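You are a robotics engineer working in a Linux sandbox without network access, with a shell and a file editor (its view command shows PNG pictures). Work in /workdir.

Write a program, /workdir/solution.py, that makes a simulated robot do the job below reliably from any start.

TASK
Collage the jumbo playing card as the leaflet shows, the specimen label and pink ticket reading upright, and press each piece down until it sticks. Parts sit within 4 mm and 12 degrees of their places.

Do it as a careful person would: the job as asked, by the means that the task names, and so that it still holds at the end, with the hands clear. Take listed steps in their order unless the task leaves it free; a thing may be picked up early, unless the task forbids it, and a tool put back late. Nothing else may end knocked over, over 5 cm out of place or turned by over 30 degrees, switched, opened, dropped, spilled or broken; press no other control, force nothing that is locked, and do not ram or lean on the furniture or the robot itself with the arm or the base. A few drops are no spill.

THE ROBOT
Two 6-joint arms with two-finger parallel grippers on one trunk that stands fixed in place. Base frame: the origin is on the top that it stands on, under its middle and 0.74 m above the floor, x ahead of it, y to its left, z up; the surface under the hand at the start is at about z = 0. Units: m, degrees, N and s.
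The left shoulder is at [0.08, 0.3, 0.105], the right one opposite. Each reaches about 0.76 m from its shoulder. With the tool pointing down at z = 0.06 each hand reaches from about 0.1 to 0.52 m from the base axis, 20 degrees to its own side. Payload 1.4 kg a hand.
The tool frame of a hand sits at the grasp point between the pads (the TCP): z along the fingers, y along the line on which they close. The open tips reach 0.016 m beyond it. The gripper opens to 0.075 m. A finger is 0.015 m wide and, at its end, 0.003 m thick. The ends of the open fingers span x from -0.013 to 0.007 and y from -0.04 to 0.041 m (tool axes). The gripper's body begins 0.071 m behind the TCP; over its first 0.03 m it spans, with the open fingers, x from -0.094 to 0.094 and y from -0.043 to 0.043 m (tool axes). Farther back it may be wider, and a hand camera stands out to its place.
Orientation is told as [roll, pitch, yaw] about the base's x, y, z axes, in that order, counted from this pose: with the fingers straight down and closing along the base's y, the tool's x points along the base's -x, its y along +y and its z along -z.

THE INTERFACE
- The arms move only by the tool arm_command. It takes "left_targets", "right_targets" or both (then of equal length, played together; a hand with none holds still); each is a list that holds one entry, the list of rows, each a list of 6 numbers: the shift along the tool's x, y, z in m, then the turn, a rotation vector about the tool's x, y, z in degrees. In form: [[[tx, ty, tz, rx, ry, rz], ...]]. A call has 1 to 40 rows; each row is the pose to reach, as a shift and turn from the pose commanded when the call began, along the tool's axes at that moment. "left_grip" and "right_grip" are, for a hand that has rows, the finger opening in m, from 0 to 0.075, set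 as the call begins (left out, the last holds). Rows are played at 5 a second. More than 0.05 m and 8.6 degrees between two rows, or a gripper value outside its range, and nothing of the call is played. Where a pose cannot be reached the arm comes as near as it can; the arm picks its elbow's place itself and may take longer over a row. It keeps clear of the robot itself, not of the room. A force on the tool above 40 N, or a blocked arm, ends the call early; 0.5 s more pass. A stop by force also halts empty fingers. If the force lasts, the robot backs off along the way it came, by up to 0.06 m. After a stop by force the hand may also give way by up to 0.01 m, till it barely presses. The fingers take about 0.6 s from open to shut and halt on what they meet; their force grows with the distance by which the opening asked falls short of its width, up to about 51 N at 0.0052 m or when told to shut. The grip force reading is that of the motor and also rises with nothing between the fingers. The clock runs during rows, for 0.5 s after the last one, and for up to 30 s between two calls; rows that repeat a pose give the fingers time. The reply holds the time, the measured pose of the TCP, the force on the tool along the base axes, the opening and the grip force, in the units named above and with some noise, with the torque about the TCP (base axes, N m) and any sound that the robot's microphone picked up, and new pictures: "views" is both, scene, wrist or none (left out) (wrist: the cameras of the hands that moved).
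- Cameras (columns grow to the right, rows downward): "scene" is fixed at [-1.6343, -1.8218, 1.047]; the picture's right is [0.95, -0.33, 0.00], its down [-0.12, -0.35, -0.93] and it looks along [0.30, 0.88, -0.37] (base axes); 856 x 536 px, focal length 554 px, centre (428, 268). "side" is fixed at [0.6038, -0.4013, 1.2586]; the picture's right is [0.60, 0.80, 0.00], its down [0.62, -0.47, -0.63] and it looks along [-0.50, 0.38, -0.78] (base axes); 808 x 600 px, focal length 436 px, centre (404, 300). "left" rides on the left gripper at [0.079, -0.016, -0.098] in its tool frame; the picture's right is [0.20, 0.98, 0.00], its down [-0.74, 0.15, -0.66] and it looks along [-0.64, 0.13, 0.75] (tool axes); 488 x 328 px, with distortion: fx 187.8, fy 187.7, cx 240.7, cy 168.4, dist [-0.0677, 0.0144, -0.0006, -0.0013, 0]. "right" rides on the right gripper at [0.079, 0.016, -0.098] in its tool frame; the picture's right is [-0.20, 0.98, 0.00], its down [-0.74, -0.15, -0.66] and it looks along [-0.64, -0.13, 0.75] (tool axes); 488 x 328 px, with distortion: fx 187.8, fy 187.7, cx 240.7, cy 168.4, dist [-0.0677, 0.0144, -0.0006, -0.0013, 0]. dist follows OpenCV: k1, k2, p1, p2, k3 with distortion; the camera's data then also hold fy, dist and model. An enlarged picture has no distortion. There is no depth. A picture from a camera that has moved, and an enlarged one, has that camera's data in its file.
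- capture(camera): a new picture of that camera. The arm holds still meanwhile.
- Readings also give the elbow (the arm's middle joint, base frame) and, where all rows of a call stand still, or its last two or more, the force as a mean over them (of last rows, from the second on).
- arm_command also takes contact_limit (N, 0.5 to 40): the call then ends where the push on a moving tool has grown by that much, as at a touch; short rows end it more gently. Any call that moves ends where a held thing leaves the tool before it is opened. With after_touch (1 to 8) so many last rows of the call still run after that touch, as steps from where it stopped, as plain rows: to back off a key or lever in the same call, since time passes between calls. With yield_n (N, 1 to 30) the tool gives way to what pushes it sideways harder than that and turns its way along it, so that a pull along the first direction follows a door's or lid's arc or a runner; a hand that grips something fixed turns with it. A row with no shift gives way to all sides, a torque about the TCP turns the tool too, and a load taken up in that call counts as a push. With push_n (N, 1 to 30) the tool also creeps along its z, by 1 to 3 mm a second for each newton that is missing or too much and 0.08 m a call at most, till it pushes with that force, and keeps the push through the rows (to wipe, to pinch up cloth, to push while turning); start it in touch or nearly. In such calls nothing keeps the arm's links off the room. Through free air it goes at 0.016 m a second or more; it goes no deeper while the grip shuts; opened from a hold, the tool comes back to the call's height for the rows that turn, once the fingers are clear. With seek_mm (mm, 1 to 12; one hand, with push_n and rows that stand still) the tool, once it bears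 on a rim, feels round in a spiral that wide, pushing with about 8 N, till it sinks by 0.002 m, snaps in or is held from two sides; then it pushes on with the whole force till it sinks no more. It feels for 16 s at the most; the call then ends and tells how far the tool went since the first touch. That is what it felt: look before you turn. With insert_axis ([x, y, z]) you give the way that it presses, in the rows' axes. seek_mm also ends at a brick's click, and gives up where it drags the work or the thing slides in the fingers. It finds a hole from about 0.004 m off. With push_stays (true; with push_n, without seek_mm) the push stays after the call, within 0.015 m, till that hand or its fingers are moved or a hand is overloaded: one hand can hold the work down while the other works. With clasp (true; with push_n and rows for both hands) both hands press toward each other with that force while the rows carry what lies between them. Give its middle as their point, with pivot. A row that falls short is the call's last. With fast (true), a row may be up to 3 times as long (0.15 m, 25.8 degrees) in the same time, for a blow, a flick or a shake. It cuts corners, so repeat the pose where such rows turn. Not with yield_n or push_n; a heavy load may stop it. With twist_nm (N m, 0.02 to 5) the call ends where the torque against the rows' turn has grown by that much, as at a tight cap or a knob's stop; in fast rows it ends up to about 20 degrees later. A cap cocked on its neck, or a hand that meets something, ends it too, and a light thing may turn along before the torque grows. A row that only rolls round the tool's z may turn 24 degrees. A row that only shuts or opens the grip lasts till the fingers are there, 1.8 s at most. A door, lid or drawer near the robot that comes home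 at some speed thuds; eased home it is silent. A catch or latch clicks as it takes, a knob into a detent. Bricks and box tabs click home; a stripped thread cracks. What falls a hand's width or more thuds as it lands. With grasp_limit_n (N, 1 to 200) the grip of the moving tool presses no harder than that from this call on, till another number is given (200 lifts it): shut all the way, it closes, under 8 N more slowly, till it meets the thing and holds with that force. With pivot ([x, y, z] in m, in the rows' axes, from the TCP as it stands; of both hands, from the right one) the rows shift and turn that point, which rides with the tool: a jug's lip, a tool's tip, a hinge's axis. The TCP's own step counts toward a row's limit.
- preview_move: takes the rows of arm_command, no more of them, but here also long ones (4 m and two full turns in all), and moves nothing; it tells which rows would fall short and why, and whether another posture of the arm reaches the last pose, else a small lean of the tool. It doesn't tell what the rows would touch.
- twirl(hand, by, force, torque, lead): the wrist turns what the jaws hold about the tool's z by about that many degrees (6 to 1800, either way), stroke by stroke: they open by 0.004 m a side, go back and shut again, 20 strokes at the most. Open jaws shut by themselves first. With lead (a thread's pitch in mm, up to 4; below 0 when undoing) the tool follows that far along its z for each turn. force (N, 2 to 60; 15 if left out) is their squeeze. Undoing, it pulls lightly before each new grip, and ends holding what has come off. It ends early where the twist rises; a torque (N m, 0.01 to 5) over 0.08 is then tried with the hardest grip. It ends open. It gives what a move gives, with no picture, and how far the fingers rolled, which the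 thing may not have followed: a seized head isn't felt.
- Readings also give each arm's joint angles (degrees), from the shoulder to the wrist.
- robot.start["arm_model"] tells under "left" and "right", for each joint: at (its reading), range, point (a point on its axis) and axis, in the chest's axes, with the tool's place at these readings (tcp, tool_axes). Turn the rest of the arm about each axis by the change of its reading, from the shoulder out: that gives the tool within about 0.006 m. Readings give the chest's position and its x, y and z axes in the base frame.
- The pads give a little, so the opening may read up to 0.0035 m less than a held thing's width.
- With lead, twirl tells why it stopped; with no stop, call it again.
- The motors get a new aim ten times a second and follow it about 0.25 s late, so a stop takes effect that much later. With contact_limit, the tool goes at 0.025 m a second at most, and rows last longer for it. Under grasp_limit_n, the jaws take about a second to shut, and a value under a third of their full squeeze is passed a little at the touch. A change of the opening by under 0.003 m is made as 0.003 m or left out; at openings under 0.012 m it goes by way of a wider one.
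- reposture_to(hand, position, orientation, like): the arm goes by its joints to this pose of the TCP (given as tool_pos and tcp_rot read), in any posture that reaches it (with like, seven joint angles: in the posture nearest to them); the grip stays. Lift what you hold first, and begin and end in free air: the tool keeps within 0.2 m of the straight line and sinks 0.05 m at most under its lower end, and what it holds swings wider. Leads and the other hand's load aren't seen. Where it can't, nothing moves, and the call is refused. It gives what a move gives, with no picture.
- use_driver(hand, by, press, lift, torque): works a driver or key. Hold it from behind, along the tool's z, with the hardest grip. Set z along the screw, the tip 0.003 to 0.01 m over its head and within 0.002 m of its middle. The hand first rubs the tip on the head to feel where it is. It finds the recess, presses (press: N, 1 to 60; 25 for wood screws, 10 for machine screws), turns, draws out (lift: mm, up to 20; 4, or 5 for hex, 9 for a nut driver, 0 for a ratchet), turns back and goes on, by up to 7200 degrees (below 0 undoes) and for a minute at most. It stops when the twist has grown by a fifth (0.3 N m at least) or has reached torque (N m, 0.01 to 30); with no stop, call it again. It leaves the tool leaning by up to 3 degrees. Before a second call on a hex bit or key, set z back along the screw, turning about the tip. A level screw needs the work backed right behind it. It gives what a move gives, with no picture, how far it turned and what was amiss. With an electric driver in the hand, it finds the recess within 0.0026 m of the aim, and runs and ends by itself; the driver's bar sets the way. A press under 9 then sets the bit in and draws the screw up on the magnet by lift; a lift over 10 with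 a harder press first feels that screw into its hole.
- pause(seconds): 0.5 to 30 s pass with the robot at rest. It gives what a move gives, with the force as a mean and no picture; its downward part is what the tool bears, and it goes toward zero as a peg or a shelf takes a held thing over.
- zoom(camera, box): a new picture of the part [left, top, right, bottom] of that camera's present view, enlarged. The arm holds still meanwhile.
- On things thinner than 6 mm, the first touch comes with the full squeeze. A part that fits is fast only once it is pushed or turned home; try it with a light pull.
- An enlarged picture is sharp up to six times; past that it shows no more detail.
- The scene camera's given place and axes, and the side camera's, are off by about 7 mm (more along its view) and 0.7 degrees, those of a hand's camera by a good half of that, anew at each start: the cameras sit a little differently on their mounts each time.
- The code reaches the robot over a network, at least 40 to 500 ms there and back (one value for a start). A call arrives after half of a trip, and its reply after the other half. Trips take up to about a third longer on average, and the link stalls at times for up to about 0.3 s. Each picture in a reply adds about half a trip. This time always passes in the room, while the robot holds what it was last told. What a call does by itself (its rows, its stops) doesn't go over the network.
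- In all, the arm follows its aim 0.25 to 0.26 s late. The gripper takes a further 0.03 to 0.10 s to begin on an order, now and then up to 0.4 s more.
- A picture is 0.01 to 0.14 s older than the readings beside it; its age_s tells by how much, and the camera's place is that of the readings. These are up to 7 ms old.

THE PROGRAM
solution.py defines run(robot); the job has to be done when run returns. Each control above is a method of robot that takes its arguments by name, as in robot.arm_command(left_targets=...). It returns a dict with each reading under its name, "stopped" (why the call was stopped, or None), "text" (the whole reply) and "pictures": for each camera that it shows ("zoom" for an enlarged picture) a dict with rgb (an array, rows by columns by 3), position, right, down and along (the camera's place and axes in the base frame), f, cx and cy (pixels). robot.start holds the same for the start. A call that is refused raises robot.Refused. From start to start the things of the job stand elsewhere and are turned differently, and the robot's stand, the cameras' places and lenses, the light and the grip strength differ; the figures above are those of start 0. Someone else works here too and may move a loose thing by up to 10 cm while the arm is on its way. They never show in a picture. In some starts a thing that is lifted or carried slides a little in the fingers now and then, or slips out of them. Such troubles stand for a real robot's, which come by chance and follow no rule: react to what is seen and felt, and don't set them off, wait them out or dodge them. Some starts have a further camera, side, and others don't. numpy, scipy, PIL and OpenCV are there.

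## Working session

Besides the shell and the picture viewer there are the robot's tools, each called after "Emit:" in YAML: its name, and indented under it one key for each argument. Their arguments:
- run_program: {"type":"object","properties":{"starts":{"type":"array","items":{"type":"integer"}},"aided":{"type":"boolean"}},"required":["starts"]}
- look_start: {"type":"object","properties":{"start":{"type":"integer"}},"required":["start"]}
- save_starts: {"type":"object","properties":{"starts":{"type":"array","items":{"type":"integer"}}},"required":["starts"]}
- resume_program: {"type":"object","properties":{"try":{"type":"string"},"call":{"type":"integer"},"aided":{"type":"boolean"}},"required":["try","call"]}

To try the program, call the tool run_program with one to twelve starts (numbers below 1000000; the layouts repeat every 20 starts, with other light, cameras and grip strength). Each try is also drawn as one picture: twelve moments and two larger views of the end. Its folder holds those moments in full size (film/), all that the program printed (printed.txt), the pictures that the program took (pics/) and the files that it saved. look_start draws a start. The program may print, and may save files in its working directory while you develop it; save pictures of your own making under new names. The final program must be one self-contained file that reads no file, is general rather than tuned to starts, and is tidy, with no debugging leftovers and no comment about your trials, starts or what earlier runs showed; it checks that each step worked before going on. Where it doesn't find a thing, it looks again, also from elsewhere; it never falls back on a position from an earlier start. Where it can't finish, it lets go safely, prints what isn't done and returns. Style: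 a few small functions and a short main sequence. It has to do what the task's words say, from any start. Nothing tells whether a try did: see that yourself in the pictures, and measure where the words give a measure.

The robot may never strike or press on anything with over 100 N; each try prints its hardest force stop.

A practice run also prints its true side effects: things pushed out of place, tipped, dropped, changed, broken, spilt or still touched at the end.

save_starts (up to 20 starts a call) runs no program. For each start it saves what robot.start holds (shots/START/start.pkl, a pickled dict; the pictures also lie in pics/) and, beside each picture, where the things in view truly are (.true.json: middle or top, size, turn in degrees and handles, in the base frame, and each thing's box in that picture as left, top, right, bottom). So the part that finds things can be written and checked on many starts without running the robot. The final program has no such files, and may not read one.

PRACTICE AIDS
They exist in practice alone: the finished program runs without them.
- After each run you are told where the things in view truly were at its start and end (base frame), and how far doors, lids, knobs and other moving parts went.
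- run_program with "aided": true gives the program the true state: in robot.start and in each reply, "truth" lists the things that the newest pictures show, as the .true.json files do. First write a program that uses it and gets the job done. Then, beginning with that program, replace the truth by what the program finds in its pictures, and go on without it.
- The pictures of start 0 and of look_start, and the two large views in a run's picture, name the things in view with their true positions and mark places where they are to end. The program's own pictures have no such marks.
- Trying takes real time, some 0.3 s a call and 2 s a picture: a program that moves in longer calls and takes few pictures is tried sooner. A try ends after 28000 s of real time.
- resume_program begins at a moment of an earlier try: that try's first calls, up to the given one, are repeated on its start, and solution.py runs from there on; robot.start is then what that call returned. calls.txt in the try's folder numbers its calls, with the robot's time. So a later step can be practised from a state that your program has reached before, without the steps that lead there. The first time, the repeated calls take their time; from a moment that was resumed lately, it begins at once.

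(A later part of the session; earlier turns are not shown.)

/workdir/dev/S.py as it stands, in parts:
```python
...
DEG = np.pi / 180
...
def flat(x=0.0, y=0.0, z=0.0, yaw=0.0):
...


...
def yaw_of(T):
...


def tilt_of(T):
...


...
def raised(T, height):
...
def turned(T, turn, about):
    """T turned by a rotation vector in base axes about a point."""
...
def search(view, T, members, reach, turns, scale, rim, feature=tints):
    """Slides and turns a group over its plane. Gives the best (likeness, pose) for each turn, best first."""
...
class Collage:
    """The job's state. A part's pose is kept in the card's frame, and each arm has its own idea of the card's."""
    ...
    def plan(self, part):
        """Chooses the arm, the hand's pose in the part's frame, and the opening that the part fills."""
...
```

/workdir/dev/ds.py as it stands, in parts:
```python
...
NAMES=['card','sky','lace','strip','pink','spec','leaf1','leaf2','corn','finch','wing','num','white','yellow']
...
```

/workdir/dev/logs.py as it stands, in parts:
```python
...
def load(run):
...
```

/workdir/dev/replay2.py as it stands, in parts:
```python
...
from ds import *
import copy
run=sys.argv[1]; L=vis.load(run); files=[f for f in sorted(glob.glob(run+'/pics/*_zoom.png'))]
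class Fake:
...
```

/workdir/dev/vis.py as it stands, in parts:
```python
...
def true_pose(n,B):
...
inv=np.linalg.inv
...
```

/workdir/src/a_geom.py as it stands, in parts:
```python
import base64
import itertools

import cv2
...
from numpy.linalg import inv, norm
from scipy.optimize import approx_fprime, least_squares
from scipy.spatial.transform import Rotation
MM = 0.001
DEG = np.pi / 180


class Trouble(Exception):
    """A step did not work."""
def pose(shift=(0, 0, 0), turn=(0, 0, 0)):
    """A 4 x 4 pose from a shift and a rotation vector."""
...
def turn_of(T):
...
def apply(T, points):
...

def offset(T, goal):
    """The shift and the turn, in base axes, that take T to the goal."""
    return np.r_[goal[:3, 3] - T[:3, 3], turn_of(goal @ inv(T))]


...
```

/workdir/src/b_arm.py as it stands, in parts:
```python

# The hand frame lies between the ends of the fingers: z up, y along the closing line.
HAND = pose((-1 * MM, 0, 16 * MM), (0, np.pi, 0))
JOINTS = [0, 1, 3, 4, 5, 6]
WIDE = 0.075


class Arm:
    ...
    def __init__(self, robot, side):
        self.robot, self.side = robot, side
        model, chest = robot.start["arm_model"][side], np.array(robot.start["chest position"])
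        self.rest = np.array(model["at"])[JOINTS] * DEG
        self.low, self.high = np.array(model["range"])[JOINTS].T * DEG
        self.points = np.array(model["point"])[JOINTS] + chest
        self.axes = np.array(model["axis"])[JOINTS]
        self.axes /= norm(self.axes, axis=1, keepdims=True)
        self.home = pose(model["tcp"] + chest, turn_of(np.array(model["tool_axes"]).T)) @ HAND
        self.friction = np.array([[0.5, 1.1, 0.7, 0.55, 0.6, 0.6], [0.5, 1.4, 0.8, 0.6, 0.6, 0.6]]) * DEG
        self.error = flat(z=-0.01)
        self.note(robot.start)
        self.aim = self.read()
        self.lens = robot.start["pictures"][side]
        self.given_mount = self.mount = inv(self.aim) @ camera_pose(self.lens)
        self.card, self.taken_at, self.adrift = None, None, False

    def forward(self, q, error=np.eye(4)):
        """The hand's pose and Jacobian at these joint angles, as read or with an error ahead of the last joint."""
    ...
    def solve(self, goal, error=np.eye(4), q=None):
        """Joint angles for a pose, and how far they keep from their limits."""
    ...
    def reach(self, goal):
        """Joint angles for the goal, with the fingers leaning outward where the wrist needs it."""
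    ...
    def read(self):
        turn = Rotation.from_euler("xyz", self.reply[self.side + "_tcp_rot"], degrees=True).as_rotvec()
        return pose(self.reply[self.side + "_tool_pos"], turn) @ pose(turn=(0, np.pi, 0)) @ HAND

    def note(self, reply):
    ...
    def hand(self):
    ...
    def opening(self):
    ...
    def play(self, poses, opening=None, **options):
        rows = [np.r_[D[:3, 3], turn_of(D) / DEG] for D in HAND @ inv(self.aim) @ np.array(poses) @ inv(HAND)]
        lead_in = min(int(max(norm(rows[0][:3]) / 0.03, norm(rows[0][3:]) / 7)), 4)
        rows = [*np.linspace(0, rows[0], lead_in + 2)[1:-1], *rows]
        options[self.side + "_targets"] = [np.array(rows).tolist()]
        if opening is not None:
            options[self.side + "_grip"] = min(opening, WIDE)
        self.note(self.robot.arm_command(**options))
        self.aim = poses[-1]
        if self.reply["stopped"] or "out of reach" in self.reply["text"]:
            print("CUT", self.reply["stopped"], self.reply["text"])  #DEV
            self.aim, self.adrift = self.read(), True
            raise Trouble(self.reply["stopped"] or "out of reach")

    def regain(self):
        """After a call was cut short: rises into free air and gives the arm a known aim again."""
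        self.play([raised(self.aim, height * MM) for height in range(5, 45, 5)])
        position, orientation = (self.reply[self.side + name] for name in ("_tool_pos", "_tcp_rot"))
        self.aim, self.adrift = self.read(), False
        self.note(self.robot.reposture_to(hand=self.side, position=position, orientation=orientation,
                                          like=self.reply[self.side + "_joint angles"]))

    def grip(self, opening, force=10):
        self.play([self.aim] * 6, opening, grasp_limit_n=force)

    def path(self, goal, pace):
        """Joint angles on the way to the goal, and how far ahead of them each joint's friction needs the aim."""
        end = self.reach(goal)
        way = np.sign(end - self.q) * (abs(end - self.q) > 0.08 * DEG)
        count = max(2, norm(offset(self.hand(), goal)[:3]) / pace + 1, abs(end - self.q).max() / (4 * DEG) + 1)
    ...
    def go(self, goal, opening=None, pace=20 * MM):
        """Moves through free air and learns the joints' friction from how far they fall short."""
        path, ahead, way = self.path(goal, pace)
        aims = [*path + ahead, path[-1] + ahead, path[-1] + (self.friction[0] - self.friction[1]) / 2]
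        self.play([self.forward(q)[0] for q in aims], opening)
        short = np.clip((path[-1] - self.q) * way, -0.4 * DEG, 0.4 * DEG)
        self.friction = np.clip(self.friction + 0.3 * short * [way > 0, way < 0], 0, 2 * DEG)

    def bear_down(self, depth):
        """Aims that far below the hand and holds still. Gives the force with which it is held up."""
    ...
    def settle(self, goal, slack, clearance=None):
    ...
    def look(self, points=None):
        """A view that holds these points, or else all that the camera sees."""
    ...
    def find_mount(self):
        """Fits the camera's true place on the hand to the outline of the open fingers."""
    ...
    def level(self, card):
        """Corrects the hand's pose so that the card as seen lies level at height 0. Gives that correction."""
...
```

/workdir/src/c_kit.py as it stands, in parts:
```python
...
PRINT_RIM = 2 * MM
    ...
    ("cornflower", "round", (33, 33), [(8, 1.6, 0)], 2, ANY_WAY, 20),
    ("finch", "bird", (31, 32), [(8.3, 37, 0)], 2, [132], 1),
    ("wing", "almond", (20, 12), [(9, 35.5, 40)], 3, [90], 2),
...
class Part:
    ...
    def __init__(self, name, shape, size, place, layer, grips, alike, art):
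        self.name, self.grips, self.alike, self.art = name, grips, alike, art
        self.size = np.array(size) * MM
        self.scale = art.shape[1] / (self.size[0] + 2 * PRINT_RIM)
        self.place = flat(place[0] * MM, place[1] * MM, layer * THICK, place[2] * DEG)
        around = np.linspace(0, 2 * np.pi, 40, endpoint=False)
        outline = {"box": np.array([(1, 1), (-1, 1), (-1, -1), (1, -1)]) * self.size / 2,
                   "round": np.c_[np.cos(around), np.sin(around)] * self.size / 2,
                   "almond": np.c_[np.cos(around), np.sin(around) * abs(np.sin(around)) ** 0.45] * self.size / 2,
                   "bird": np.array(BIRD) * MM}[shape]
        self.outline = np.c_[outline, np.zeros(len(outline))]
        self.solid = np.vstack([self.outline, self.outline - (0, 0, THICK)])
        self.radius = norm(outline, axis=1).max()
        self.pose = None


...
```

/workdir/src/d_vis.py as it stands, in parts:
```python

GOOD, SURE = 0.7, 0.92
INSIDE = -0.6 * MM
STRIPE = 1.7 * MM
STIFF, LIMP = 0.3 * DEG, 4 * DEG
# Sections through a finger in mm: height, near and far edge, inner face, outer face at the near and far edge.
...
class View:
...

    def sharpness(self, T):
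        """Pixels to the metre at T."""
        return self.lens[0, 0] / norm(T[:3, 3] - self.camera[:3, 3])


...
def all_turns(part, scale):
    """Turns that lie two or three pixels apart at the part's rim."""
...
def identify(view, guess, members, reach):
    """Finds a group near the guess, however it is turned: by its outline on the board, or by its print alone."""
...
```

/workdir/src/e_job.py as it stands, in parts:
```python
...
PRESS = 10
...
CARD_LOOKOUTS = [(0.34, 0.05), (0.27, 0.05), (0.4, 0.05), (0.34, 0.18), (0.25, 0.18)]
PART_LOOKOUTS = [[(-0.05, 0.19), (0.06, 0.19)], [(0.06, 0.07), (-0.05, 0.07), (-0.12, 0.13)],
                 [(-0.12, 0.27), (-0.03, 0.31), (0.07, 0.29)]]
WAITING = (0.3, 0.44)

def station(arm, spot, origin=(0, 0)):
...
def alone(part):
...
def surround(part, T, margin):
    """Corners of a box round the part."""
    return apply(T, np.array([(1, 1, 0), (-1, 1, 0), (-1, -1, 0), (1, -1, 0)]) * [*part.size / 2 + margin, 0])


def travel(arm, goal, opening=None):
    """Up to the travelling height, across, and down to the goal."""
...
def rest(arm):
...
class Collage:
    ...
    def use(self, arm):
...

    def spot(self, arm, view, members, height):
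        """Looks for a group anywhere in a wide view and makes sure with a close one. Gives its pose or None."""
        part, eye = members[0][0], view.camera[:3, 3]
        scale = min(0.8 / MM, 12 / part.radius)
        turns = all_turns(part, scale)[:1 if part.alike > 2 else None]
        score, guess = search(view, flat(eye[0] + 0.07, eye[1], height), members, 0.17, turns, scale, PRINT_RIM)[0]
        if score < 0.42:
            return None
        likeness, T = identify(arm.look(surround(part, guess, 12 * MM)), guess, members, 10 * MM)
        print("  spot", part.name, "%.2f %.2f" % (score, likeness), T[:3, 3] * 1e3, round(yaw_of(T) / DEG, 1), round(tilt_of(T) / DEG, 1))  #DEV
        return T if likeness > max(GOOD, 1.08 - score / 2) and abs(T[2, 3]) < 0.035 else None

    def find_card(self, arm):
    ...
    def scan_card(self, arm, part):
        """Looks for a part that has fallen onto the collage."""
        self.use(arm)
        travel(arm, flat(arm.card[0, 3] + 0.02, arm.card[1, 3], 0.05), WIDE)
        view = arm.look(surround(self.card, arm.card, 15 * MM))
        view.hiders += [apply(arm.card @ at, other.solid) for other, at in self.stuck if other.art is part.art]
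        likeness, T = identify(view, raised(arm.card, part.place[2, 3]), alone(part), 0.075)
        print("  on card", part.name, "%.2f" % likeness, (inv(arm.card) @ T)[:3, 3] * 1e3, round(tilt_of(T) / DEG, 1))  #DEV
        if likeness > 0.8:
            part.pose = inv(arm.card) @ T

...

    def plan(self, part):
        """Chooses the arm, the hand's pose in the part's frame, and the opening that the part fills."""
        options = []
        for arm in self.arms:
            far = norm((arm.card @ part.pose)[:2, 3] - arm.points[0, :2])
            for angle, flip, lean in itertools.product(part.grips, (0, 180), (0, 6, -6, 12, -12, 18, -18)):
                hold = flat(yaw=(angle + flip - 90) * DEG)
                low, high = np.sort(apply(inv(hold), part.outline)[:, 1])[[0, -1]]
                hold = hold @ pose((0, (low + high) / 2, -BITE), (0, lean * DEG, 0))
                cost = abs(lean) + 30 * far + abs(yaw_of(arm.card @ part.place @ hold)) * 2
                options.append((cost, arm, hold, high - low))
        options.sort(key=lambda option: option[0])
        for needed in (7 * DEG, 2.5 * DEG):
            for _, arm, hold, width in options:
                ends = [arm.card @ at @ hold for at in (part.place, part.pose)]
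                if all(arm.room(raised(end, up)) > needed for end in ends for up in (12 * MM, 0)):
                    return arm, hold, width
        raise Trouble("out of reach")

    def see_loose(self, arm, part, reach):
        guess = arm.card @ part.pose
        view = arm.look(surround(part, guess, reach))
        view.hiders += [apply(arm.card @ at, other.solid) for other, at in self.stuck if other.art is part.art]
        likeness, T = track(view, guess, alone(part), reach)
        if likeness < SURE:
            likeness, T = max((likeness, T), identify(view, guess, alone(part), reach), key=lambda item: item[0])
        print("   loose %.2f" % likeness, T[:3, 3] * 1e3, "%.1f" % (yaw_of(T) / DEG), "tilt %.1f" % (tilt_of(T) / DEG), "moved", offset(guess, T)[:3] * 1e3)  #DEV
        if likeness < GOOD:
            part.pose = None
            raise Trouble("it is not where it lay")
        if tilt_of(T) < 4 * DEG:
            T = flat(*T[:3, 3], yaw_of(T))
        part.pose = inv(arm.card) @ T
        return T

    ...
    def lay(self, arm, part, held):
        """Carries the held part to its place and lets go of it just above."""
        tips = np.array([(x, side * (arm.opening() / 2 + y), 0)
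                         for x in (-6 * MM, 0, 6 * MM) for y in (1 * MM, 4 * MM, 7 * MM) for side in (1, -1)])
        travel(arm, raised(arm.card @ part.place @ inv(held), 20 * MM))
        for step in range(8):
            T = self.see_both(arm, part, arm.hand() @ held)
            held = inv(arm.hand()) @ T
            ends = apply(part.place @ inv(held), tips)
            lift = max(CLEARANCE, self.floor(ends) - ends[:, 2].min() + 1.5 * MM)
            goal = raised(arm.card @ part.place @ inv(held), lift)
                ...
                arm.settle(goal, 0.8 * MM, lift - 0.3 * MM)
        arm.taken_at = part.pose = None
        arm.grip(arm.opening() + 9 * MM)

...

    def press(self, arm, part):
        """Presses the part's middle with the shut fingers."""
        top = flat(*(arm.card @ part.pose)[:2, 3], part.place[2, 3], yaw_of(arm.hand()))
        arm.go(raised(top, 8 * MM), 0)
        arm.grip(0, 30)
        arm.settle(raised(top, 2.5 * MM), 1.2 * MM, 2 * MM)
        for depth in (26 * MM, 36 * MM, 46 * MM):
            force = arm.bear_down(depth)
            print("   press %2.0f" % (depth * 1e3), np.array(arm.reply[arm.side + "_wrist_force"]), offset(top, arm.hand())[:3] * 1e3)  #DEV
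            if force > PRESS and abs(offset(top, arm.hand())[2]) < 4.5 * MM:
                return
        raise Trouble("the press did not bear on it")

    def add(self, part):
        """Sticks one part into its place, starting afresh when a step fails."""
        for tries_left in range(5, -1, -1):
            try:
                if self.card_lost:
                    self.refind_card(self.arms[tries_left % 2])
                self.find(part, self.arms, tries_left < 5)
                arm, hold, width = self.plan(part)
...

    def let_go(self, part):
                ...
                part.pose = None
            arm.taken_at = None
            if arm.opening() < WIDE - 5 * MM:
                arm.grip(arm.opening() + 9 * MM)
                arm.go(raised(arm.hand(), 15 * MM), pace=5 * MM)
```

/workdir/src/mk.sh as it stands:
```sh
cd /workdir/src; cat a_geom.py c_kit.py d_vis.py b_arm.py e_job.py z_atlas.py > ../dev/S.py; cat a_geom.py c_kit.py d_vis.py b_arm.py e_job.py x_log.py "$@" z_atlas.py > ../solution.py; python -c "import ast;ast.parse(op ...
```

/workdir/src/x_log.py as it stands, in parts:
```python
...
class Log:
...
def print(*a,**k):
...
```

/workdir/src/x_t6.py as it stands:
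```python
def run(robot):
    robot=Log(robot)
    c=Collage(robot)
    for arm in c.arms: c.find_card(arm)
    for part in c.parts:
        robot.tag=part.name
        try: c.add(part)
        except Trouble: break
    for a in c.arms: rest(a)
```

```bash
cd /workdir/src; python - <<'E'
s=open('c_kit.py').read()
s=s.replace('2, [132], 1)','2, [132, 46], 1)')
open('c_kit.py','w').write(s)
s=open('b_arm.py').read()
s=s.replace('''[JOINTS].T * DEG
''','''[JOINTS].T * DEG
        self.low[2] = max(self.low[2], LEAST_ELBOW)
''').replace("WIDE = 0.075\n","WIDE = 0.075\nLEAST_ELBOW = 36 * DEG\n")
open('b_arm.py','w').write(s)
E
sh mk.sh x_t6.py; cd ../dev; cat > p1.py <<'E'
from ds import *
np.set_printoptions(precision=0,suppress=True,linewidth=200)
L=vis.load('../runs/022_start23')
class F: start=L[0][4]
for B in [(.365,.02),(.315,.12),(.365,.07),(.365,-.03),(.315,-.08),(.315,.07),(.315,.02)]:
    c=Collage(F); out=[]
    for a in c.arms: a.card=flat(*B,0,-90*DEG); a.error=turned(flat(z=-0.012),(0,0,0),np.zeros(3))
    for a in c.arms: a.level(turned(a.card,(0,-2.5*DEG,0),a.hand()[:3,3])); a.card=flat(*B,0,-90*DEG)
    for n,p in zip(NAMES[1:],c.parts):
        p.pose=inv(c.arms[0].card)@raised(vis.true_pose(n,B),-.012)
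        try:
            arm,hold,w=c.plan(p); qs=[arm.solve(arm.card@at@hold,arm.error) for at in(p.place,p.pose)]
            out.append('%s %s%d l%d r%d e%d'%(n,arm.side[0],yaw_of(hold)/DEG,tilt_of(hold)/DEG+.5,min(q[1] for q in qs)/DEG,min(q[0][2] for q in qs)/DEG))
        except Trouble: out.append(n+' NONE')
    print(B,' | '.join(out))
E
python p1.py
```

```text
(0.365, 0.02) sky l90 l0 r20 e67 | lace l0 l0 r28 e87 | strip l90 l0 r25 e79 | pink l90 l0 r26 e82 | spec l90 l0 r29 e89 | leaf1 r180 l0 r18 e63 | leaf2 r180 l0 r23 e76 | corn r90 l0 r18 e63 | finch r42 l0 r19 e66 | wing r0 l0 r19 e66 | num l0 l0 r23 e75 | white r90 l0 r17 e62 | yellow r90 l0 r16 e62
(0.315, 0.12) sky l90 l0 r31 e99 | lace l0 l0 r30 e118 | strip l90 l0 r31 e98 | pink l90 l0 r35 e112 | spec l90 l0 r35 e117 | leaf1 l0 l0 r22 e73 | leaf2 l0 l0 r30 e96 | corn r72 l0 r10 e46 | finch r42 l0 r11 e48 | wing l0 l0 r24 e77 | num l0 l0 r33 e105 | white r54 l0 r14 e54 | yellow r54 l0 r13 e53
(0.365, 0.07) sky l90 l0 r25 e79 | lace l0 l0 r32 e99 | strip l90 l0 r26 e84 | pink l90 l0 r30 e93 | spec l90 l0 r32 e99 | leaf1 r180 l6 r19 e55 | leaf2 r180 l0 r16 e58 | corn r72 l0 r12 e50 | finch r42 l0 r12 e49 | wing r0 l0 r11 e48 | num l0 l0 r27 e85 | white r72 l0 r11 e49 | yellow r72 l0 r10 e48
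(0.365, -0.03) sky l90 l0 r12 e49 | lace l0 l0 r22 e72 | strip l90 l0 r20 e67 | pink l90 l0 r20 e67 | spec l90 l0 r24 e77 | leaf1 r180 l0 r25 e79 | leaf2 r180 l0 r28 e89 | corn r90 l0 r23 e76 | finch r136 l0 r17 e61 | wing r0 l0 r23 e78 | num l0 l0 r17 e62 | white r90 l0 r23 e76 | yellow r90 l0 r22 e76
(0.315, -0.08) sky l90 l0 r11 e47 | lace l0 l0 r19 e64 | strip l90 l0 r20 e67 | pink l90 l0 r18 e63 | spec l90 l0 r24 e75 | leaf1 r180 l0 r30 e102 | leaf2 r180 l0 r34 e110 | corn r90 l0 r30 e95 | finch r136 l0 r28 e89 | wing r0 l0 r31 e100 | num l0 l0 r18 e62 | white r90 l0 r31 e99 | yellow r90 l0 r30 e99
(0.315, 0.07) sky l90 l0 r30 e93 | lace l0 l0 r32 e108 | strip l90 l0 r31 e99 | pink l90 l0 r33 e104 | spec l90 l0 r35 e110 | leaf1 r180 l0 r15 e56 | leaf2 r180 l0 r21 e71 | corn r90 l0 r18 e62 | finch r42 l0 r20 e68 | wing r0 l0 r10 e68 | num l0 l0 r31 e98 | white r90 l0 r17 e62 | yellow r90 l0 r16 e61
(0.315, 0.02) sky l90 l0 r26 e82 | lace l0 l0 r31 e97 | strip l90 l0 r30 e93 | pink l90 l0 r30 e93 | spec l90 l0 r32 e101 | leaf1 r180 l0 r23 e76 | leaf2 r180 l0 r27 e87 | corn r90 l0 r24 e79 | finch r136 l0 r18 e62 | wing r0 l0 r17 e82 | num l0 l0 r28 e90 | white r90 l0 r23 e78 | yellow r90 l0 r23 e77
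```

```bash
cd /workdir/dev; python ll.py 022_start23 314 328 right | cut -c1-150; python ll.py 022_start23 300 314 right | cut -c1-150 | head -8
```

```text
314 zoom
315 arm_com t573 4 [361.6  70.5  43.7] [  3.5   1.3 -33.2] F [2.9 2.6 0.5] w31.8 [45.  48.9 54.  74.  88.  78.3]  ["right joints allow a turn about th
316 zoom
317 arm_com t577 6 [361.4  70.3  43.5] [  3.4   1.3 -33.2] F [-2. -2. -1.] w41.1 [45.  48.9 54.  74.  88.  78.3]  ["right joints allow a turn about th
318 arm_com t578 6 [361.9  69.7  57. ] [  3.2   1.4 -33.3] F [0.7 0.2 0.6] w41.1 [44.9 49.4 50.1 77.7 88.  78.2]  ["right joints allow a turn about th
319 arm_com t581 6 [361.2  70.2  56.9] [  3.2   1.3 -33.2] F [1.5 1.6 1.4] w75.1 [45.  49.4 50.1 77.7 88.  78.3]  ["right joints allow a turn about th
320 zoom
321 arm_com t583 4 [360.2  70.1  47.4] [  2.7   0.7 -33.4] F [-2.4 -2.8 -2.2] w55.9 [45.3 49.4 52.  76.1 88.8 78.8]  ["right joints allow a turn about
322 arm_com t585 6 [360.3  70.1  47.6] [  2.7   0.7 -33.4] F [-1.1 -2.2 -2.3] w5.9 [45.3 49.4 51.9 76.2 88.8 78.8]  ["right joints allow a turn about 
323 arm_com t587 4 [360.2  70.6  41.4] [  2.7   0.8 -33.1] F [1.4 2.5 1.5] w0.0 [45.3 49.4 53.3 74.7 88.7 78.5]  ["right joints allow a turn about the
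324 arm_com t590 15 [359.7  70.9  38.9] [  3.6   1.5 -33.2] F [ 3.1  1.3 14.3] w0.0 [45.1 48.4 56.  72.4 87.8 78.4]  ["right joints allow a turn about
325 arm_com t593 7 [361.   71.3  59.5] [  4.2   1.5 -33.3] F [-1.7 -2.2 -1. ] w0.0 [45.  48.1 51.9 76.2 87.7 78.4]  ["right joints allow a turn about 
326 arm_com t595 6 [361.2  71.2  59.3] [  4.2   1.5 -33.3] F [-0.1 -0.3  0.3] w75.1 [44.9 48.1 51.9 76.1 87.7 78.4]  ["right joints allow a turn about
327 zoom
300 zoom
301 arm_com t550 4 [ 449.7 -131.8   36.6] [  3.   -0.4 -33.9] F [3.2 0.9 0.2] w54.0 [18.1 39.7 71.2 66.6 88.5 51.9]  ["right joints allow a turn about
302 arm_com t552 4 [ 447.5 -132.    35.4] [  2.7   0.  -33.8] F [2.7 0.5 0.2] w54.0 [18.1 39.7 71.5 66.6 88.4 51.9]  ["right joints allow a turn about
303 zoom
304 arm_com t554 4 [ 450.8 -130.6   38.2] [  3.3  -0.5 -33.8] F [2.3 0.8 1. ] w54.0 [18.1 39.7 70.8 66.6 88.4 52. ]  ["right joints allow a turn about
305 arm_com t555 4 [ 448.5 -131.5   36.1] [  2.9  -0.1 -33.8] F [ 0.2 -0.6 -0.2] w54.0 [18.1 39.7 71.3 66.6 88.4 51.9]  ["right joints allow a turn ab
306 zoom
307 arm_com t559 6 [ 448.7 -131.9   36.1] [  2.9  -0.1 -33.9] F [-0.6  0.7  0.1] w31.8 [18.1 39.7 71.3 66.7 88.3 51.9]  ["right joints allow a turn ab
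```

```bash
cd /workdir/dev; cat > p2.py <<'E'
from ds import *
import collections
L=vis.load('../runs/022_start23'); rng=np.random.default_rng(0)
class F: start=L[0][4]
for B in [(.315,.12),(.365,.07),(.365,-.03),(.315,-.08)]:
  out=collections.defaultdict(list)
  for k in range(8):
    c=Collage(F)
    for a in c.arms:
        a.card=flat(*(B+rng.normal(size=2)*0.008),0,-90*DEG); w=a.home[:3,3]+(0,0,0.12)
        a.error=turned(flat(z=-0.012+rng.normal()*.005),np.r_[rng.normal(size=2)*3*DEG,0],w)
    for n,p in zip(NAMES[1:],c.parts):
        p.pose=inv(flat(*B,0,-90*DEG))@raised(vis.true_pose(n,B),-.012)
        try:
            arm,hold,w=c.plan(p); qs=[arm.solve(arm.card@at@hold,arm.error) for at in(p.place,p.pose)]
            if tilt_of(hold)>0.01 or min(q[1] for q in qs)<7*DEG: out[n].append('%s%d l%d r%d'%(arm.side[0],yaw_of(hold)/DEG,tilt_of(hold)/DEG+.5,min(q[1] for q in qs)/DEG))
        except Trouble: out[n].append('NONE')
  print(B,dict(out))
E
python p2.py
```

```text
(0.315, 0.12) {'corn': ['r36 l6 r10', 'r36 l12 r12'], 'yellow': ['r36 l12 r13', 'r36 l6 r12', 'r36 l12 r10'], 'finch': ['l41 l12 r22']}
(0.365, 0.07) {'leaf1': ['r180 l6 r16', 'r180 l12 r17', 'r180 l6 r19', 'r180 l6 r13', 'r180 l6 r13', 'r180 l12 r24', 'r180 l6 r22', 'r180 l12 r16'], 'finch': ['r42 l6 r10', 'r136 l18 r19', 'r42 l6 r10', 'r136 l12 r15', 'r136 l18 r26', 'r136 l18 r22'], 'wing': ['r0 l6 r10', 'l0 l6 r19', 'r0 l6 r10', 'l0 l6 r14', 'l0 l6 r17', 'l0 l6 r15'], 'corn': ['r90 l12 r12', 'r90 l12 r11'], 'white': ['r90 l12 r11', 'r90 l12 r11'], 'yellow': ['r90 l12 r10', 'r90 l12 r10']}
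(0.365, -0.03) {'sky': ['l90 l6 r22', 'l90 l6 r18', 'l90 l6 r13', 'l90 l6 r17', 'l90 l6 r18', 'l90 l6 r18', 'l90 l12 r19', 'l90 l6 r10'], 'num': ['l0 l6 r16', 'l0 l6 r16']}
(0.315, -0.08) {'sky': ['l90 l6 r18', 'l90 l6 r18', 'l90 l6 r13', 'l90 l12 r15', 'r90 l12 r22', 'l90 l12 r16', 'l90 l6 r15', 'l90 l6 r19'], 'strip': ['l90 l6 r16', 'l90 l6 r9'], 'pink': ['l90 l6 r14', 'l90 l12 r12', 'l90 l6 r15'], 'num': ['l0 l6 r14', 'l0 l12 r14', 'l0 l6 r16']}
```

```bash
cd /workdir/src; python - <<'E'
s=open('b_arm.py').read()
a=s.index('        self.note(self.robot.arm_command(**options))'); b=s.index('    def grip(')
s=s[:a]+'''        self.note(self.robot.arm_command(**options))
        self.aim = poses[-1]
        if self.reply["stopped"] or "out of reach" in self.reply["text"]:
            print("CUT", self.reply["stopped"], self.reply["text"])  #DEV
            self.adrift = True
            raise Trouble(self.reply["stopped"] or "out of reach")

    def regain(self):
        """After a call was cut short, the aim is not known: rises into free air and takes a new one."""
        for _ in range(6):
            if self.hand()[2, 3] < 60 * MM:
                self.aim = self.read()
                with contextlib.suppress(Trouble):
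                    self.play([raised(self.aim, height * MM) for height in range(5, 35, 5)])
        self.aim = self.forward(self.reach(raised(self.hand(), 20 * MM)))[0]
        tool = self.aim @ inv(HAND) @ inv(DOWN)
        angles = Rotation.from_rotvec(turn_of(tool)).as_euler("xyz", degrees=True)
        self.note(self.robot.reposture_to(hand=self.side, position=list(tool[:3, 3]), orientation=list(angles),
                                          like=self.reply[self.side + "_joint angles"]))
        self.adrift = False

'''+s[b:]
s=s.replace("@ pose(turn=(0, np.pi, 0)) @ HAND","@ DOWN @ HAND").replace("HAND = pose((-1 * MM, 0, 16 * MM), (0, np.pi, 0))","DOWN = pose(turn=(0, np.pi, 0))\nHAND = pose((-1 * MM, 0, 16 * MM)) @ DOWN")
s=s.replace('''# The hand frame lies between the ends of the fingers: z up, y along the closing line.
DOWN = pose(turn=(0, np.pi, 0))
''','''DOWN = pose(turn=(0, np.pi, 0))
# The hand frame lies between the ends of the fingers: z up, y along the closing line.
''')
s=s.replace('''        short = np.clip(''','''        if norm(offset(self.hand(), goal)[:3]) > 22 * MM:
            self.adrift = True
            raise Trouble("the arm is held back")
        short = np.clip(''')
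open('b_arm.py','w').write(s)
s=open('a_geom.py').read()
s=s.replace("import base64\n","import base64\nimport contextlib\n").replace("approx_fprime, ","")
s=s.replace('''def offset(''','''def laid_flat(T):
    return flat(*T[:3, 3], yaw_of(T))


def offset(''')
open('a_geom.py','w').write(s)
s=open('d_vis.py').read()
s=s.replace("STIFF, LIMP = 0.3 * DEG","STIFF, LIMP = 0.15 * DEG")
open('d_vis.py','w').write(s)

s=open('e_job.py').read()
s=s.replace('''        guess = arm.card @ part.pose
        view = arm.look(surround(part, guess, reach))''','''        guess = arm.card @ part.pose
        if tilt_of(guess) < 8 * DEG:
            guess = laid_flat(guess)
        view = arm.look(surround(part, guess, reach))''')
s=s.replace('''        if tilt_of(T) < 4 * DEG:
            T = flat(*T[:3, 3], yaw_of(T))
''','''        if tilt_of(T) < 3 * DEG:
            T = laid_flat(T)
''')
s=s.replace('''        if likeness < SURE:
            likeness, T = max((likeness, T), identify(view, guess, alone(part), reach), key=lambda item: item[0])
''','''        if likeness < SURE:
            other = identify(view, guess, alone(part), reach)
            if other[0] > likeness + 0.02:
                likeness, T = other
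''')
a=s.index('    def press('); b=s.index('    def add(')
s=s[:a]+'''    def press(self, arm, part):
        """Presses the part's middle with the shut fingers, with their lower edge if they lean."""
        top = arm.hand()
        edge = np.array([np.clip(-top[2, 0] / (5 * DEG), -1, 1) * 6 * MM, 0, 0])
        top[:3, 3] += [*(arm.card @ part.pose)[:2, 3], part.place[2, 3]] - apply(top, edge)
        arm.go(raised(top, 8 * MM), 0)
        arm.grip(0, 30)
        arm.settle(raised(top, 2.5 * MM), 1.2 * MM, 2 * MM)
        for depth in (26 * MM, 34 * MM, 42 * MM):
            force = arm.bear_down(depth)
            print("   press %2.0f" % (depth * 1e3), np.array(arm.reply[arm.side + "_wrist_force"]), offset(top, arm.hand())[:3] * 1e3)  #DEV
            if force > PRESS:
                break
        gap = offset(top, arm.hand())
        arm.go(raised(arm.hand(), 3 * MM), pace=2 * MM)
        if force < PRESS or norm(gap[:3]) > 7 * MM:
            raise Trouble("the press did not bear on it")

'''+s[b:]
open('e_job.py','w').write(s)
open('x_t7.py','w').write('''def run(robot):
    robot=Log(robot)
    c=Collage(robot)
    arm=c.arms[0]; c.find_card(arm)
    def show(t): print(t,'hand',arm.hand()[:3,3]*1e3,'aim-read',offset(arm.read(),arm.aim)*[1e3,1e3,1e3,57,57,57],arm.adrift)
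    g=flat(arm.card[0,3]-0.02,arm.card[1,3]+0.075,0.015)
    travel(arm,g,0); show('above')
    try: arm.play([raised(arm.aim,-h*MM) for h in range(3,60,3)],contact_limit=6)
    except Trouble as e: show('stop '+str(e))
    arm.regain(); show('regained'); print(arm.reply['text'])
    travel(arm,g); print('miss',offset(arm.hand(),g)*[1e3,1e3,1e3,57,57,57]); show('again')
    arm.go(raised(g,0.03))
    try: arm.play([flat(x=0.01*k)@arm.aim for k in range(1,24)])
    except Trouble as e: show('stop '+str(e))
    arm.regain(); show('regained')
    travel(arm,g); print('miss',offset(arm.hand(),g)*[1e3,1e3,1e3,57,57,57]); show('again')
''')
E
sh mk.sh x_t7.py
```

```text
(no output)
```

Emit:
run_program:
  starts: [2]

```text
start 2: the program ran to its end; ended at 46 s after 24 calls; force stops 0; side effects: none; picture: runs/023_start2/film.png
truly, at the start (base frame, m): sky panel middle [0.385, 0.26, 0.02], turned -90.0 degrees; blue script strip middle [0.385, 0.35, 0.02], turned -90.0 degrees; lace border middle [0.215, 0.285, 0.02], turned -90.0 degrees; specimen label middle [0.28, 0.26, 0.02], turned -90.0 degrees; finch cutout middle [0.4, -0.004, 0.02], turned -90.0 degrees; large cornflower middle [0.4, -0.085, 0.02], turned -90.0 degrees; leaf cutout middle [0.215, -0.005, 0.02], turned -90.0 degrees; leaf cutout middle [0.215, -0.075, 0.02], turned -90.0 degrees; bird number label middle [0.24, 0.4, 0.02], turned 0.0 degrees; small white flower middle [0.31, -0.075, 0.02], turned -90.0 degrees; king of clubs card middle [0.315, 0.12, 0.011], turned -90.0 degrees; collage project board middle [0.315, 0.12, 0.009], turned -90.0 degrees; collage leaflet middle [0.581, 0.107, 0.133], turned -89.0 degrees
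truly, at the end (base frame, m): sky panel middle [0.385, 0.26, 0.02], turned -90.0 degrees; blue script strip middle [0.385, 0.35, 0.02], turned -90.0 degrees; lace border middle [0.215, 0.285, 0.02], turned -90.0 degrees; specimen label middle [0.28, 0.26, 0.02], turned -90.0 degrees; large cornflower middle [0.4, -0.085, 0.02], turned -90.0 degrees; leaf cutout middle [0.215, -0.005, 0.02], turned -90.0 degrees; leaf cutout middle [0.215, -0.075, 0.02], turned -90.0 degrees; bird number label middle [0.24, 0.4, 0.02], turned 0.0 degrees; king of clubs card middle [0.315, 0.12, 0.011], turned -90.0 degrees; collage project board middle [0.315, 0.12, 0.009], turned -90.0 degrees; collage leaflet middle [0.582, 0.107, 0.133], turned -89.0 degrees
```

```bash
cd /workdir; grep -vE "^(right|chest|left_(torque|elbow|gripper|mean|width))" runs/023*/dbg.txt | cut -c1-260
```

```text
mount left [ 0.1 -0.8  0.1] 0.98
  spot playing card 0.72 0.98 [318.4 135.8   7.4] -91.3 3.6
card left [321.1 131.    0. ] -91.29086221652895 error [-1.4 -3.3  0.1]
above hand [299.3 206.7  12.8] aim-read [ 2.4 -0.5  2.7 -0.2 -0.9  0. ] False
CUT stopped in row 12 (left hand): the force on the tool changed by as much as was asked; the commanded pose now lies on the row's line, as far along as the tool got t: 18.4
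left_tool_pos: [0.3038, 0.204, 0.0261]
left_tcp_rot: [2.1, 2.0, 0.1]
left_wrist_force: [0.8, -0.1, 1.9]
left_joint angles: [19.2, 13.4, 0.0, 113.0, 56.2, 91.3, 19.3]
left joints allow a turn about the tool's z of: [140.0, -100.0]
stopped in row 12 (left hand): the force on the tool changed by as much as was asked; the commanded pose now lies on the row's line, as far along as the tool got
stop stopped in row 12 (left hand): the force on the tool changed by as much as was asked; the commanded pose now lies on the row's line, as far along as the tool got hand [304.  205.1  -2.8] aim-read [ -2.    0.9 -38.7   0.3   0.5   0. ] True
regained hand [299.  207.4  95.1] aim-read [-0.9 -0.1  5.  -0.1 -0.1  0. ] False
t: 25.0
left_tool_pos: [0.2998, 0.2059, 0.124]
left_tcp_rot: [2.8, 4.0, 0.1]
left_wrist_force: [-1.2, 0.9, -1.8]
left_joint angles: [19.1, 10.1, 0.0, 94.7, 79.9, 91.3, 19.2]
miss [ 1.3 -0.6  1.8 -0.2 -0.7 -0.3]
again hand [299.8 206.7  13.2] aim-read [ 2.1 -0.6  2.6 -0.2 -1.  -0.3] False
CUT None t: 32.9
left_tool_pos: [0.4693, 0.2019, 0.0802]
left_tcp_rot: [1.8, 1.0, 0.1]
left_wrist_force: [-5.5, 0.9, -1.4]
left_joint angles: [12.8, 49.5, 0.0, 44.3, 87.5, 91.5, 12.8]
left hand out of reach, approached as far as the arm can: row 18 (row 18: joint 4 at its end (1 is at the shoulder); short by 0.011 m and 0.0 degrees)
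left joints allow a turn about the tool's z of: [130.0, -100.0]
stop out of reach hand [470.  202.9  51.1] aim-read [62.4  3.  -5.4  0.6  1.3 -0. ] True
CUT None t: 34.0
left_tool_pos: [0.4683, 0.2031, 0.0804]
left_tcp_rot: [1.8, 1.2, 0.2]
left_wrist_force: [-5.5, 0.4, -2.0]
left_joint angles: [12.6, 49.5, 0.0, 44.3, 87.7, 91.5, 12.8]
left hand out of reach, approached as far as the arm can: row 2 (row 2: joint 4 at its end (1 is at the shoulder); short by 0.006 m and 0.0 degrees)
left joints allow a turn about the tool's z of: [130.0, -100.0]
CUT None t: 35.0
left_tool_pos: [0.4671, 0.2033, 0.0808]
left_tcp_rot: [1.9, 1.4, 0.2]
left_wrist_force: [-0.9, 0.2, -1.1]
left_joint angles: [12.6, 49.2, 0.0, 44.9, 87.7, 91.5, 12.8]
left hand out of reach, approached as far as the arm can: row 2 (row 2: joint 4 at its end (1 is at the shoulder); short by 0.006 m and 0.0 degrees)
left joints allow a turn about the tool's z of: [130.0, -110.0]
CUT None t: 36.1
left_tool_pos: [0.4671, 0.2033, 0.0809]
left_tcp_rot: [1.9, 1.4, 0.2]
left_wrist_force: [-0.7, -0.4, -1.7]
left_joint angles: [12.6, 49.3, 0.0, 44.7, 87.8, 91.5, 12.8]
left hand out of reach, approached as far as the arm can: row 2 (row 2: joint 4 at its end (1 is at the shoulder); short by 0.007 m and 0.0 degrees)
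left joints allow a turn about the tool's z of: [130.0, -110.0]
CUT None t: 37.2
left_tool_pos: [0.4658, 0.204, 0.0799]
left_tcp_rot: [1.9, 1.6, 0.2]
left_wrist_force: [6.1, -2.1, 2.2]
left_joint angles: [12.6, 48.9, 0.0, 45.6, 87.4, 91.5, 12.8]
left hand out of reach, approached as far as the arm can: row 2 (row 2: joint 4 at its end (1 is at the shoulder); short by 0.006 m and 0.0 degrees)
left joints allow a turn about the tool's z of: [130.0, -110.0]
CUT None t: 38.4
left_tool_pos: [0.4656, 0.2039, 0.0818]
left_tcp_rot: [1.8, 1.4, 0.3]
left_wrist_force: [4.6, -2.2, 0.0]
left_joint angles: [12.6, 48.7, 0.0, 45.5, 87.5, 91.5, 12.8]
left hand out of reach, approached as far as the arm can: row 2 (row 2: joint 4 at its end (1 is at the shoulder); short by 0.006 m and 0.0 degrees)
left joints allow a turn about the tool's z of: [130.0, -110.0]
CUT None t: 39.4
left_tool_pos: [0.466, 0.2042, 0.0874]
left_tcp_rot: [1.7, 0.5, 0.3]
left_wrist_force: [5.0, -2.0, 0.4]
left_joint angles: [12.6, 47.8, 0.0, 45.7, 87.4, 91.5, 12.8]
left hand out of reach, approached as far as the arm can: row 2 (row 2: joint 4 at its end (1 is at the shoulder); short by 0.007 m and 0.0 degrees)
left joints allow a turn about the tool's z of: [130.0, -110.0]
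regained hand [465.  204.9  73.1] aim-read [ 1.6  0.3  5.2 -0.2 -1.4  0. ] False
miss [-0.  -0.1  1.4  0.  -0.3 -0.2]
again hand [301.1 206.2  13.6] aim-read [ 1.  -0.4  2.1  0.  -0.6 -0.2] False
```

```bash
cd /workdir; cat > dev/spots.py <<'E'
import sys,re,glob,numpy as np,collections
R=collections.defaultdict(list)
for pat in sys.argv[1:]:
  for f in glob.glob('/workdir/runs/%s*/dbg.txt'%pat):
    for l in open(f):
        m=re.search(r'spot (.*?) (\d\.\d\d) (\S+) \[(.*?)\] \S+ (\S+)',l)
        if m: R[m[1]].append((float(m[2]),float(m[3]),float(m[5])))
for k,v in R.items():
    g=[x for x in v if x[1]>0.8]; b=sorted([x for x in v if x[1]<=0.8],key=lambda x:-x[1])
    print('%-15s'%k,len(g),'score>=%.2f like>=%.2f'%(min(x[0] for x in g),min(x[1] for x in g)),'false',len(b),b[:3],max([x[0] for x in b],default=0))
E
python dev/spots.py 022
```

```text
playing card    12 score>=0.47 like>=0.92 false 0 [] 0
sky panel       6 score>=0.77 like>=0.97 false 4 [(0.71, 0.08, 0.7), (0.71, 0.07, 5.7), (0.71, 0.05, 3.5)] 0.71
lace border     6 score>=0.76 like>=0.98 false 0 [] 0
script strip    6 score>=0.81 like>=0.97 false 0 [] 0
pink ticket     6 score>=0.59 like>=0.99 false 0 [] 0
specimen label  6 score>=0.74 like>=0.99 false 0 [] 0
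finch           6 score>=0.71 like>=0.95 false 22 [(0.46, 0.17, 11.1), (0.47, 0.17, 11.2), (0.52, 0.16, 5.1)] 0.66
wing            6 score>=0.43 like>=0.97 false 5 [(0.43, 0.21, 2.4), (0.46, 0.2, 9.2), (0.43, 0.1, 1.5)] 0.46
number label    6 score>=0.54 like>=0.97 false 0 [] 0
white flower    6 score>=0.76 like>=0.90 false 20 [(0.52, 0.23, 2.5), (0.49, 0.21, 0.7), (0.5, 0.19, 12.4)] 0.55
yellow centre   6 score>=0.62 like>=0.95 false 3 [(0.63, 0.44, 11.4), (0.73, 0.42, 11.1), (0.5, 0.39, 0.4)] 0.73
leaf            12 score>=0.93 like>=0.97 false 0 [] 0
cornflower      6 score>=0.85 like>=0.97 false 3 [(0.43, 0.15, 6.5), (0.45, 0.12, 2.5), (0.45, 0.08, 1.7)] 0.45
```

```bash
cd /workdir/src; python - <<'E'
s=open('e_job.py').read()
a=s.index('    def spot('); b=s.index('    def plan(')
s=s[:a]+'''    def spot(self, arm, view, members, plane, reach, rim=PRINT_RIM, tries=1):
        """Looks for a group all over a view and makes sure with a close one. Gives its pose or None."""
        part, view = members[0][0], copy.copy(view)
        scale = min(0.8 / MM, 12 / part.radius) if reach > 0.1 else min(1.8 / MM, 24 / part.radius)
        turns = all_turns(part, scale)[:1 if part.alike > 2 and rim > 0 else None]
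        for _ in range(tries):
            score, guess = search(view, plane, members, reach, turns, scale, rim)[0]
            if score < (0.38 if tries == 1 else 0.2):
                break
            likeness, T = identify(arm.look(surround(part, guess, 12 * MM)), guess, members, 10 * MM)
            print("  spot", part.name, "%.2f %.2f" % (score, likeness), T[:3, 3] * 1e3, round(yaw_of(T) / DEG, 1), round(tilt_of(T) / DEG, 1))  #DEV
            if likeness > FOUND and abs(T[2, 3]) < 0.035:
                return T
            view.hiders = view.hiders + [apply(guess, part.solid * 0.7)]
        return None

    def find_card(self, arm):
        self.use(arm)
        for spot in CARD_LOOKOUTS * 2:
            travel(arm, station(arm, spot))
            if arm.mount is arm.given_mount and not arm.find_mount():
                continue
            view = arm.look()
            card = self.spot(arm, view, self.stuck, view.middle(0), 0.17)
            if card is not None:
                arm.level(card)
                print("card", arm.side, arm.card[:3, 3] * 1e3, yaw_of(arm.card) / DEG, "error", turn_of(arm.error) / DEG)  #DEV
                return
        raise Trouble("the playing card is not to be seen")

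    def refind_card(self, arm):
        """Follows a card that was moved, so that the loose parts keep their places on the board."""
        before = arm.card
        self.find_card(arm)
        moved, self.card_lost = inv(before) @ arm.card, False
        for other in self.arms:
            if other is not arm:
                other.card = other.card @ moved
        for part in self.parts:
            if part.pose is not None and part not in dict(self.stuck):
                part.pose = inv(moved) @ part.pose

    def scan(self, arm, spot):
        """Looks from a lookout for all parts whose places are not known."""
        self.use(arm)
        travel(arm, station(arm, spot, arm.card[:2, 3]), WIDE)
        view = arm.look()
        view.hiders += [apply(arm.card @ part.pose, part.solid * 1.3) for part in self.parts if part.pose is not None]
        view.hiders += [apply(arm.card, self.card.solid), apply(arm.card, LEAFLET)]
        for part in self.parts:
            T = self.spot(arm, view, alone(part), view.middle(8 * MM), 0.17) if part.pose is None else None
            if T is not None:
                part.pose = inv(arm.card) @ T
                view.hiders.append(apply(T, part.solid * 1.3))

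    def scan_near(self, part, point):
        """Looks closely round a point of the card's frame, on the board and on the collage alike."""
        arm = min(self.arms, key=lambda arm: norm((apply(arm.card, point) - arm.points[0])[:2]))
        plane = flat(*apply(arm.card, point)[:2], 6 * MM)
        self.use(arm)
        travel(arm, flat(0.03, 0, 0.04) @ plane, WIDE)
        view = arm.look(apply(plane, CORNERS * (0.06 + part.radius)))
        view.hiders += self.twins(arm, part)
        for rim in (PRINT_RIM, INSIDE):
            T = self.spot(arm, view, alone(part), plane, 0.06, rim, tries=3)
            if T is not None:
                part.pose = inv(arm.card) @ T
                return

    def twins(self, arm, part):
        return [apply(arm.card @ other.pose, other.solid) for other in self.parts
                if other.name == part.name and other is not part and other.pose is not None]

    def find(self, part):
        """Looks in one place after another until the part is found: first where it was last."""
        for point in [] if part.last is None else [part.last, np.zeros(3)]:
            if part.pose is None:
                self.scan_near(part, point)
        for spot, arm in itertools.product(PART_LOOKOUTS, self.arms):
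            if part.pose is None:
                self.scan(arm, spot)
        if part.pose is None:
            part.last = part.place[:3, 3]
            raise Trouble("it is not to be seen")

'''+s[b:]
s=s.replace("view.hiders += [apply(arm.card @ at, other.solid) for other, at in self.stuck if other.art is part.art]","view.hiders += self.twins(arm, part)")
s=s.replace('''PART_LOOKOUTS = [[(-0.05, 0.19), (0.06, 0.19)], [(0.06, 0.07), (-0.05, 0.07), (-0.12, 0.13)],
                 [(-0.12, 0.27), (-0.03, 0.31), (0.07, 0.29)]]
''','''PART_LOOKOUTS = [(-0.05, 0.19), (0.06, 0.19), (0.06, 0.07), (-0.05, 0.07), (-0.12, 0.13), (-0.12, 0.27), (-0.03, 0.31),
                 (0.07, 0.29)]
# The ground behind the board in the card's frame, where the leaflet shows pictures of the parts.
LEAFLET = CORNERS * (0.3, 0.15, 0) + (0, 0.31, 0)
''')
s=s.replace("np.array([(1, 1, 0), (-1, 1, 0), (-1, -1, 0), (1, -1, 0)]) *","CORNERS *")
s=s.replace("self.find(part, self.arms, tries_left < 5)","self.find(part)")
s=s.replace('''            part.pose = None
            raise Trouble("it is not where it lay")''','''            part.lose(part.pose)
            raise Trouble("it is not where it lay")''')
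s=s.replace('''        arm.taken_at = part.pose = None
''','''        arm.taken_at = None
        part.lose(inv(arm.card) @ arm.hand())
''')
s=s.replace('''        for arm in self.arms:
            if arm.adrift:
                arm.regain()
            if arm.taken_at is not None and arm.opening() > 6 * MM:
                back = arm.forward(arm.taken_at, arm.error)[0]
                travel(arm, raised(back, 9 * MM))
                arm.settle(raised(back, 2.5 * MM), 1 * MM, 2 * MM)
            elif arm.taken_at is not None:
                part.pose = None
            arm.taken_at = None
''','''        for arm in self.arms:
            if arm.taken_at is not None and arm.opening() < 6 * MM:
                part.lose(inv(arm.card) @ arm.hand())
            if arm.adrift:
                arm.regain()
            if arm.taken_at is not None and arm.opening() > 6 * MM:
                back = arm.forward(arm.taken_at, arm.error)[0]
                travel(arm, raised(back, 9 * MM))
                arm.settle(raised(back, 2.5 * MM), 1 * MM, 2 * MM)
            arm.taken_at = None
''')
open('e_job.py','w').write(s)
s=open('c_kit.py').read()
s=s.replace("        self.pose = None\n","""        self.pose = self.last = None

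    def lose(self, T):
        \"\"\"Forgets where the part lies, but not where it was last.\"\"\"
        self.pose, self.last = None, T[:3, 3]
""").replace('np.array([(1, 1), (-1, 1), (-1, -1), (1, -1)]) * self.size','CORNERS[:, :2] * self.size')
open('c_kit.py','w').write(s)
s=open('a_geom.py').read()
s=s.replace("DEG = np.pi / 180\n","DEG = np.pi / 180\nCORNERS = np.array([(1, 1, 0), (-1, 1, 0), (-1, -1, 0), (1, -1, 0)])\n").replace("import itertools","import copy\nimport itertools")
open('a_geom.py','w').write(s)
s=open('d_vis.py').read()
s=s.replace("GOOD, SURE = 0.7, 0.92","GOOD, FOUND, SURE = 0.7, 0.8, 0.92")
s=s.replace('''    def sharpness(self''','''    def middle(self, height):
        """A level pose at that height in the middle of what a hand sees that points down."""
        return flat(self.camera[0, 3] + 0.07, self.camera[1, 3], height)

    def sharpness(self''')
open('d_vis.py','w').write(s)
open('x_t8.py','w').write('''DROPS={'sky panel':(0.55,30),'pink ticket':(0.9,30),'specimen label':(0.5,30),'leaf':(0.8,30),'cornflower':(0.08,25),'wing':(1.0,35),'white flower':(0.75,30),'yellow centre':(0.9,30)}
def run(robot):
    robot=Log(robot)
    c=Collage(robot); old=c.lay
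    def lay(arm,part,held):
        if part.name in DROPS:
            f,h=DROPS.pop(part.name); a=arm.hand(); b=arm.card@part.place@inv(held); d=offset(a,b)
            g=turned(pose(d[:3]*f)@a,d[3:]*f,a[:3,3]+d[:3]*f); g[2,3]=h*MM
            travel(arm,g); arm.grip(arm.opening()+4*MM); arm.grip(0); arm.adrift=True
            print('DROPPED at',(inv(arm.card)@arm.hand())[:3,3]*1e3,'call',robot.n); raise Trouble('slip')
        old(arm,part,held)
    c.lay=lay
    for arm in c.arms: c.find_card(arm)
    for part in c.parts:
        robot.tag=part.name
        try: c.add(part)
        except Trouble: break
    for a in c.arms: rest(a)
''')
E
sh mk.sh x_t8.py
```

```text
(no output)
```

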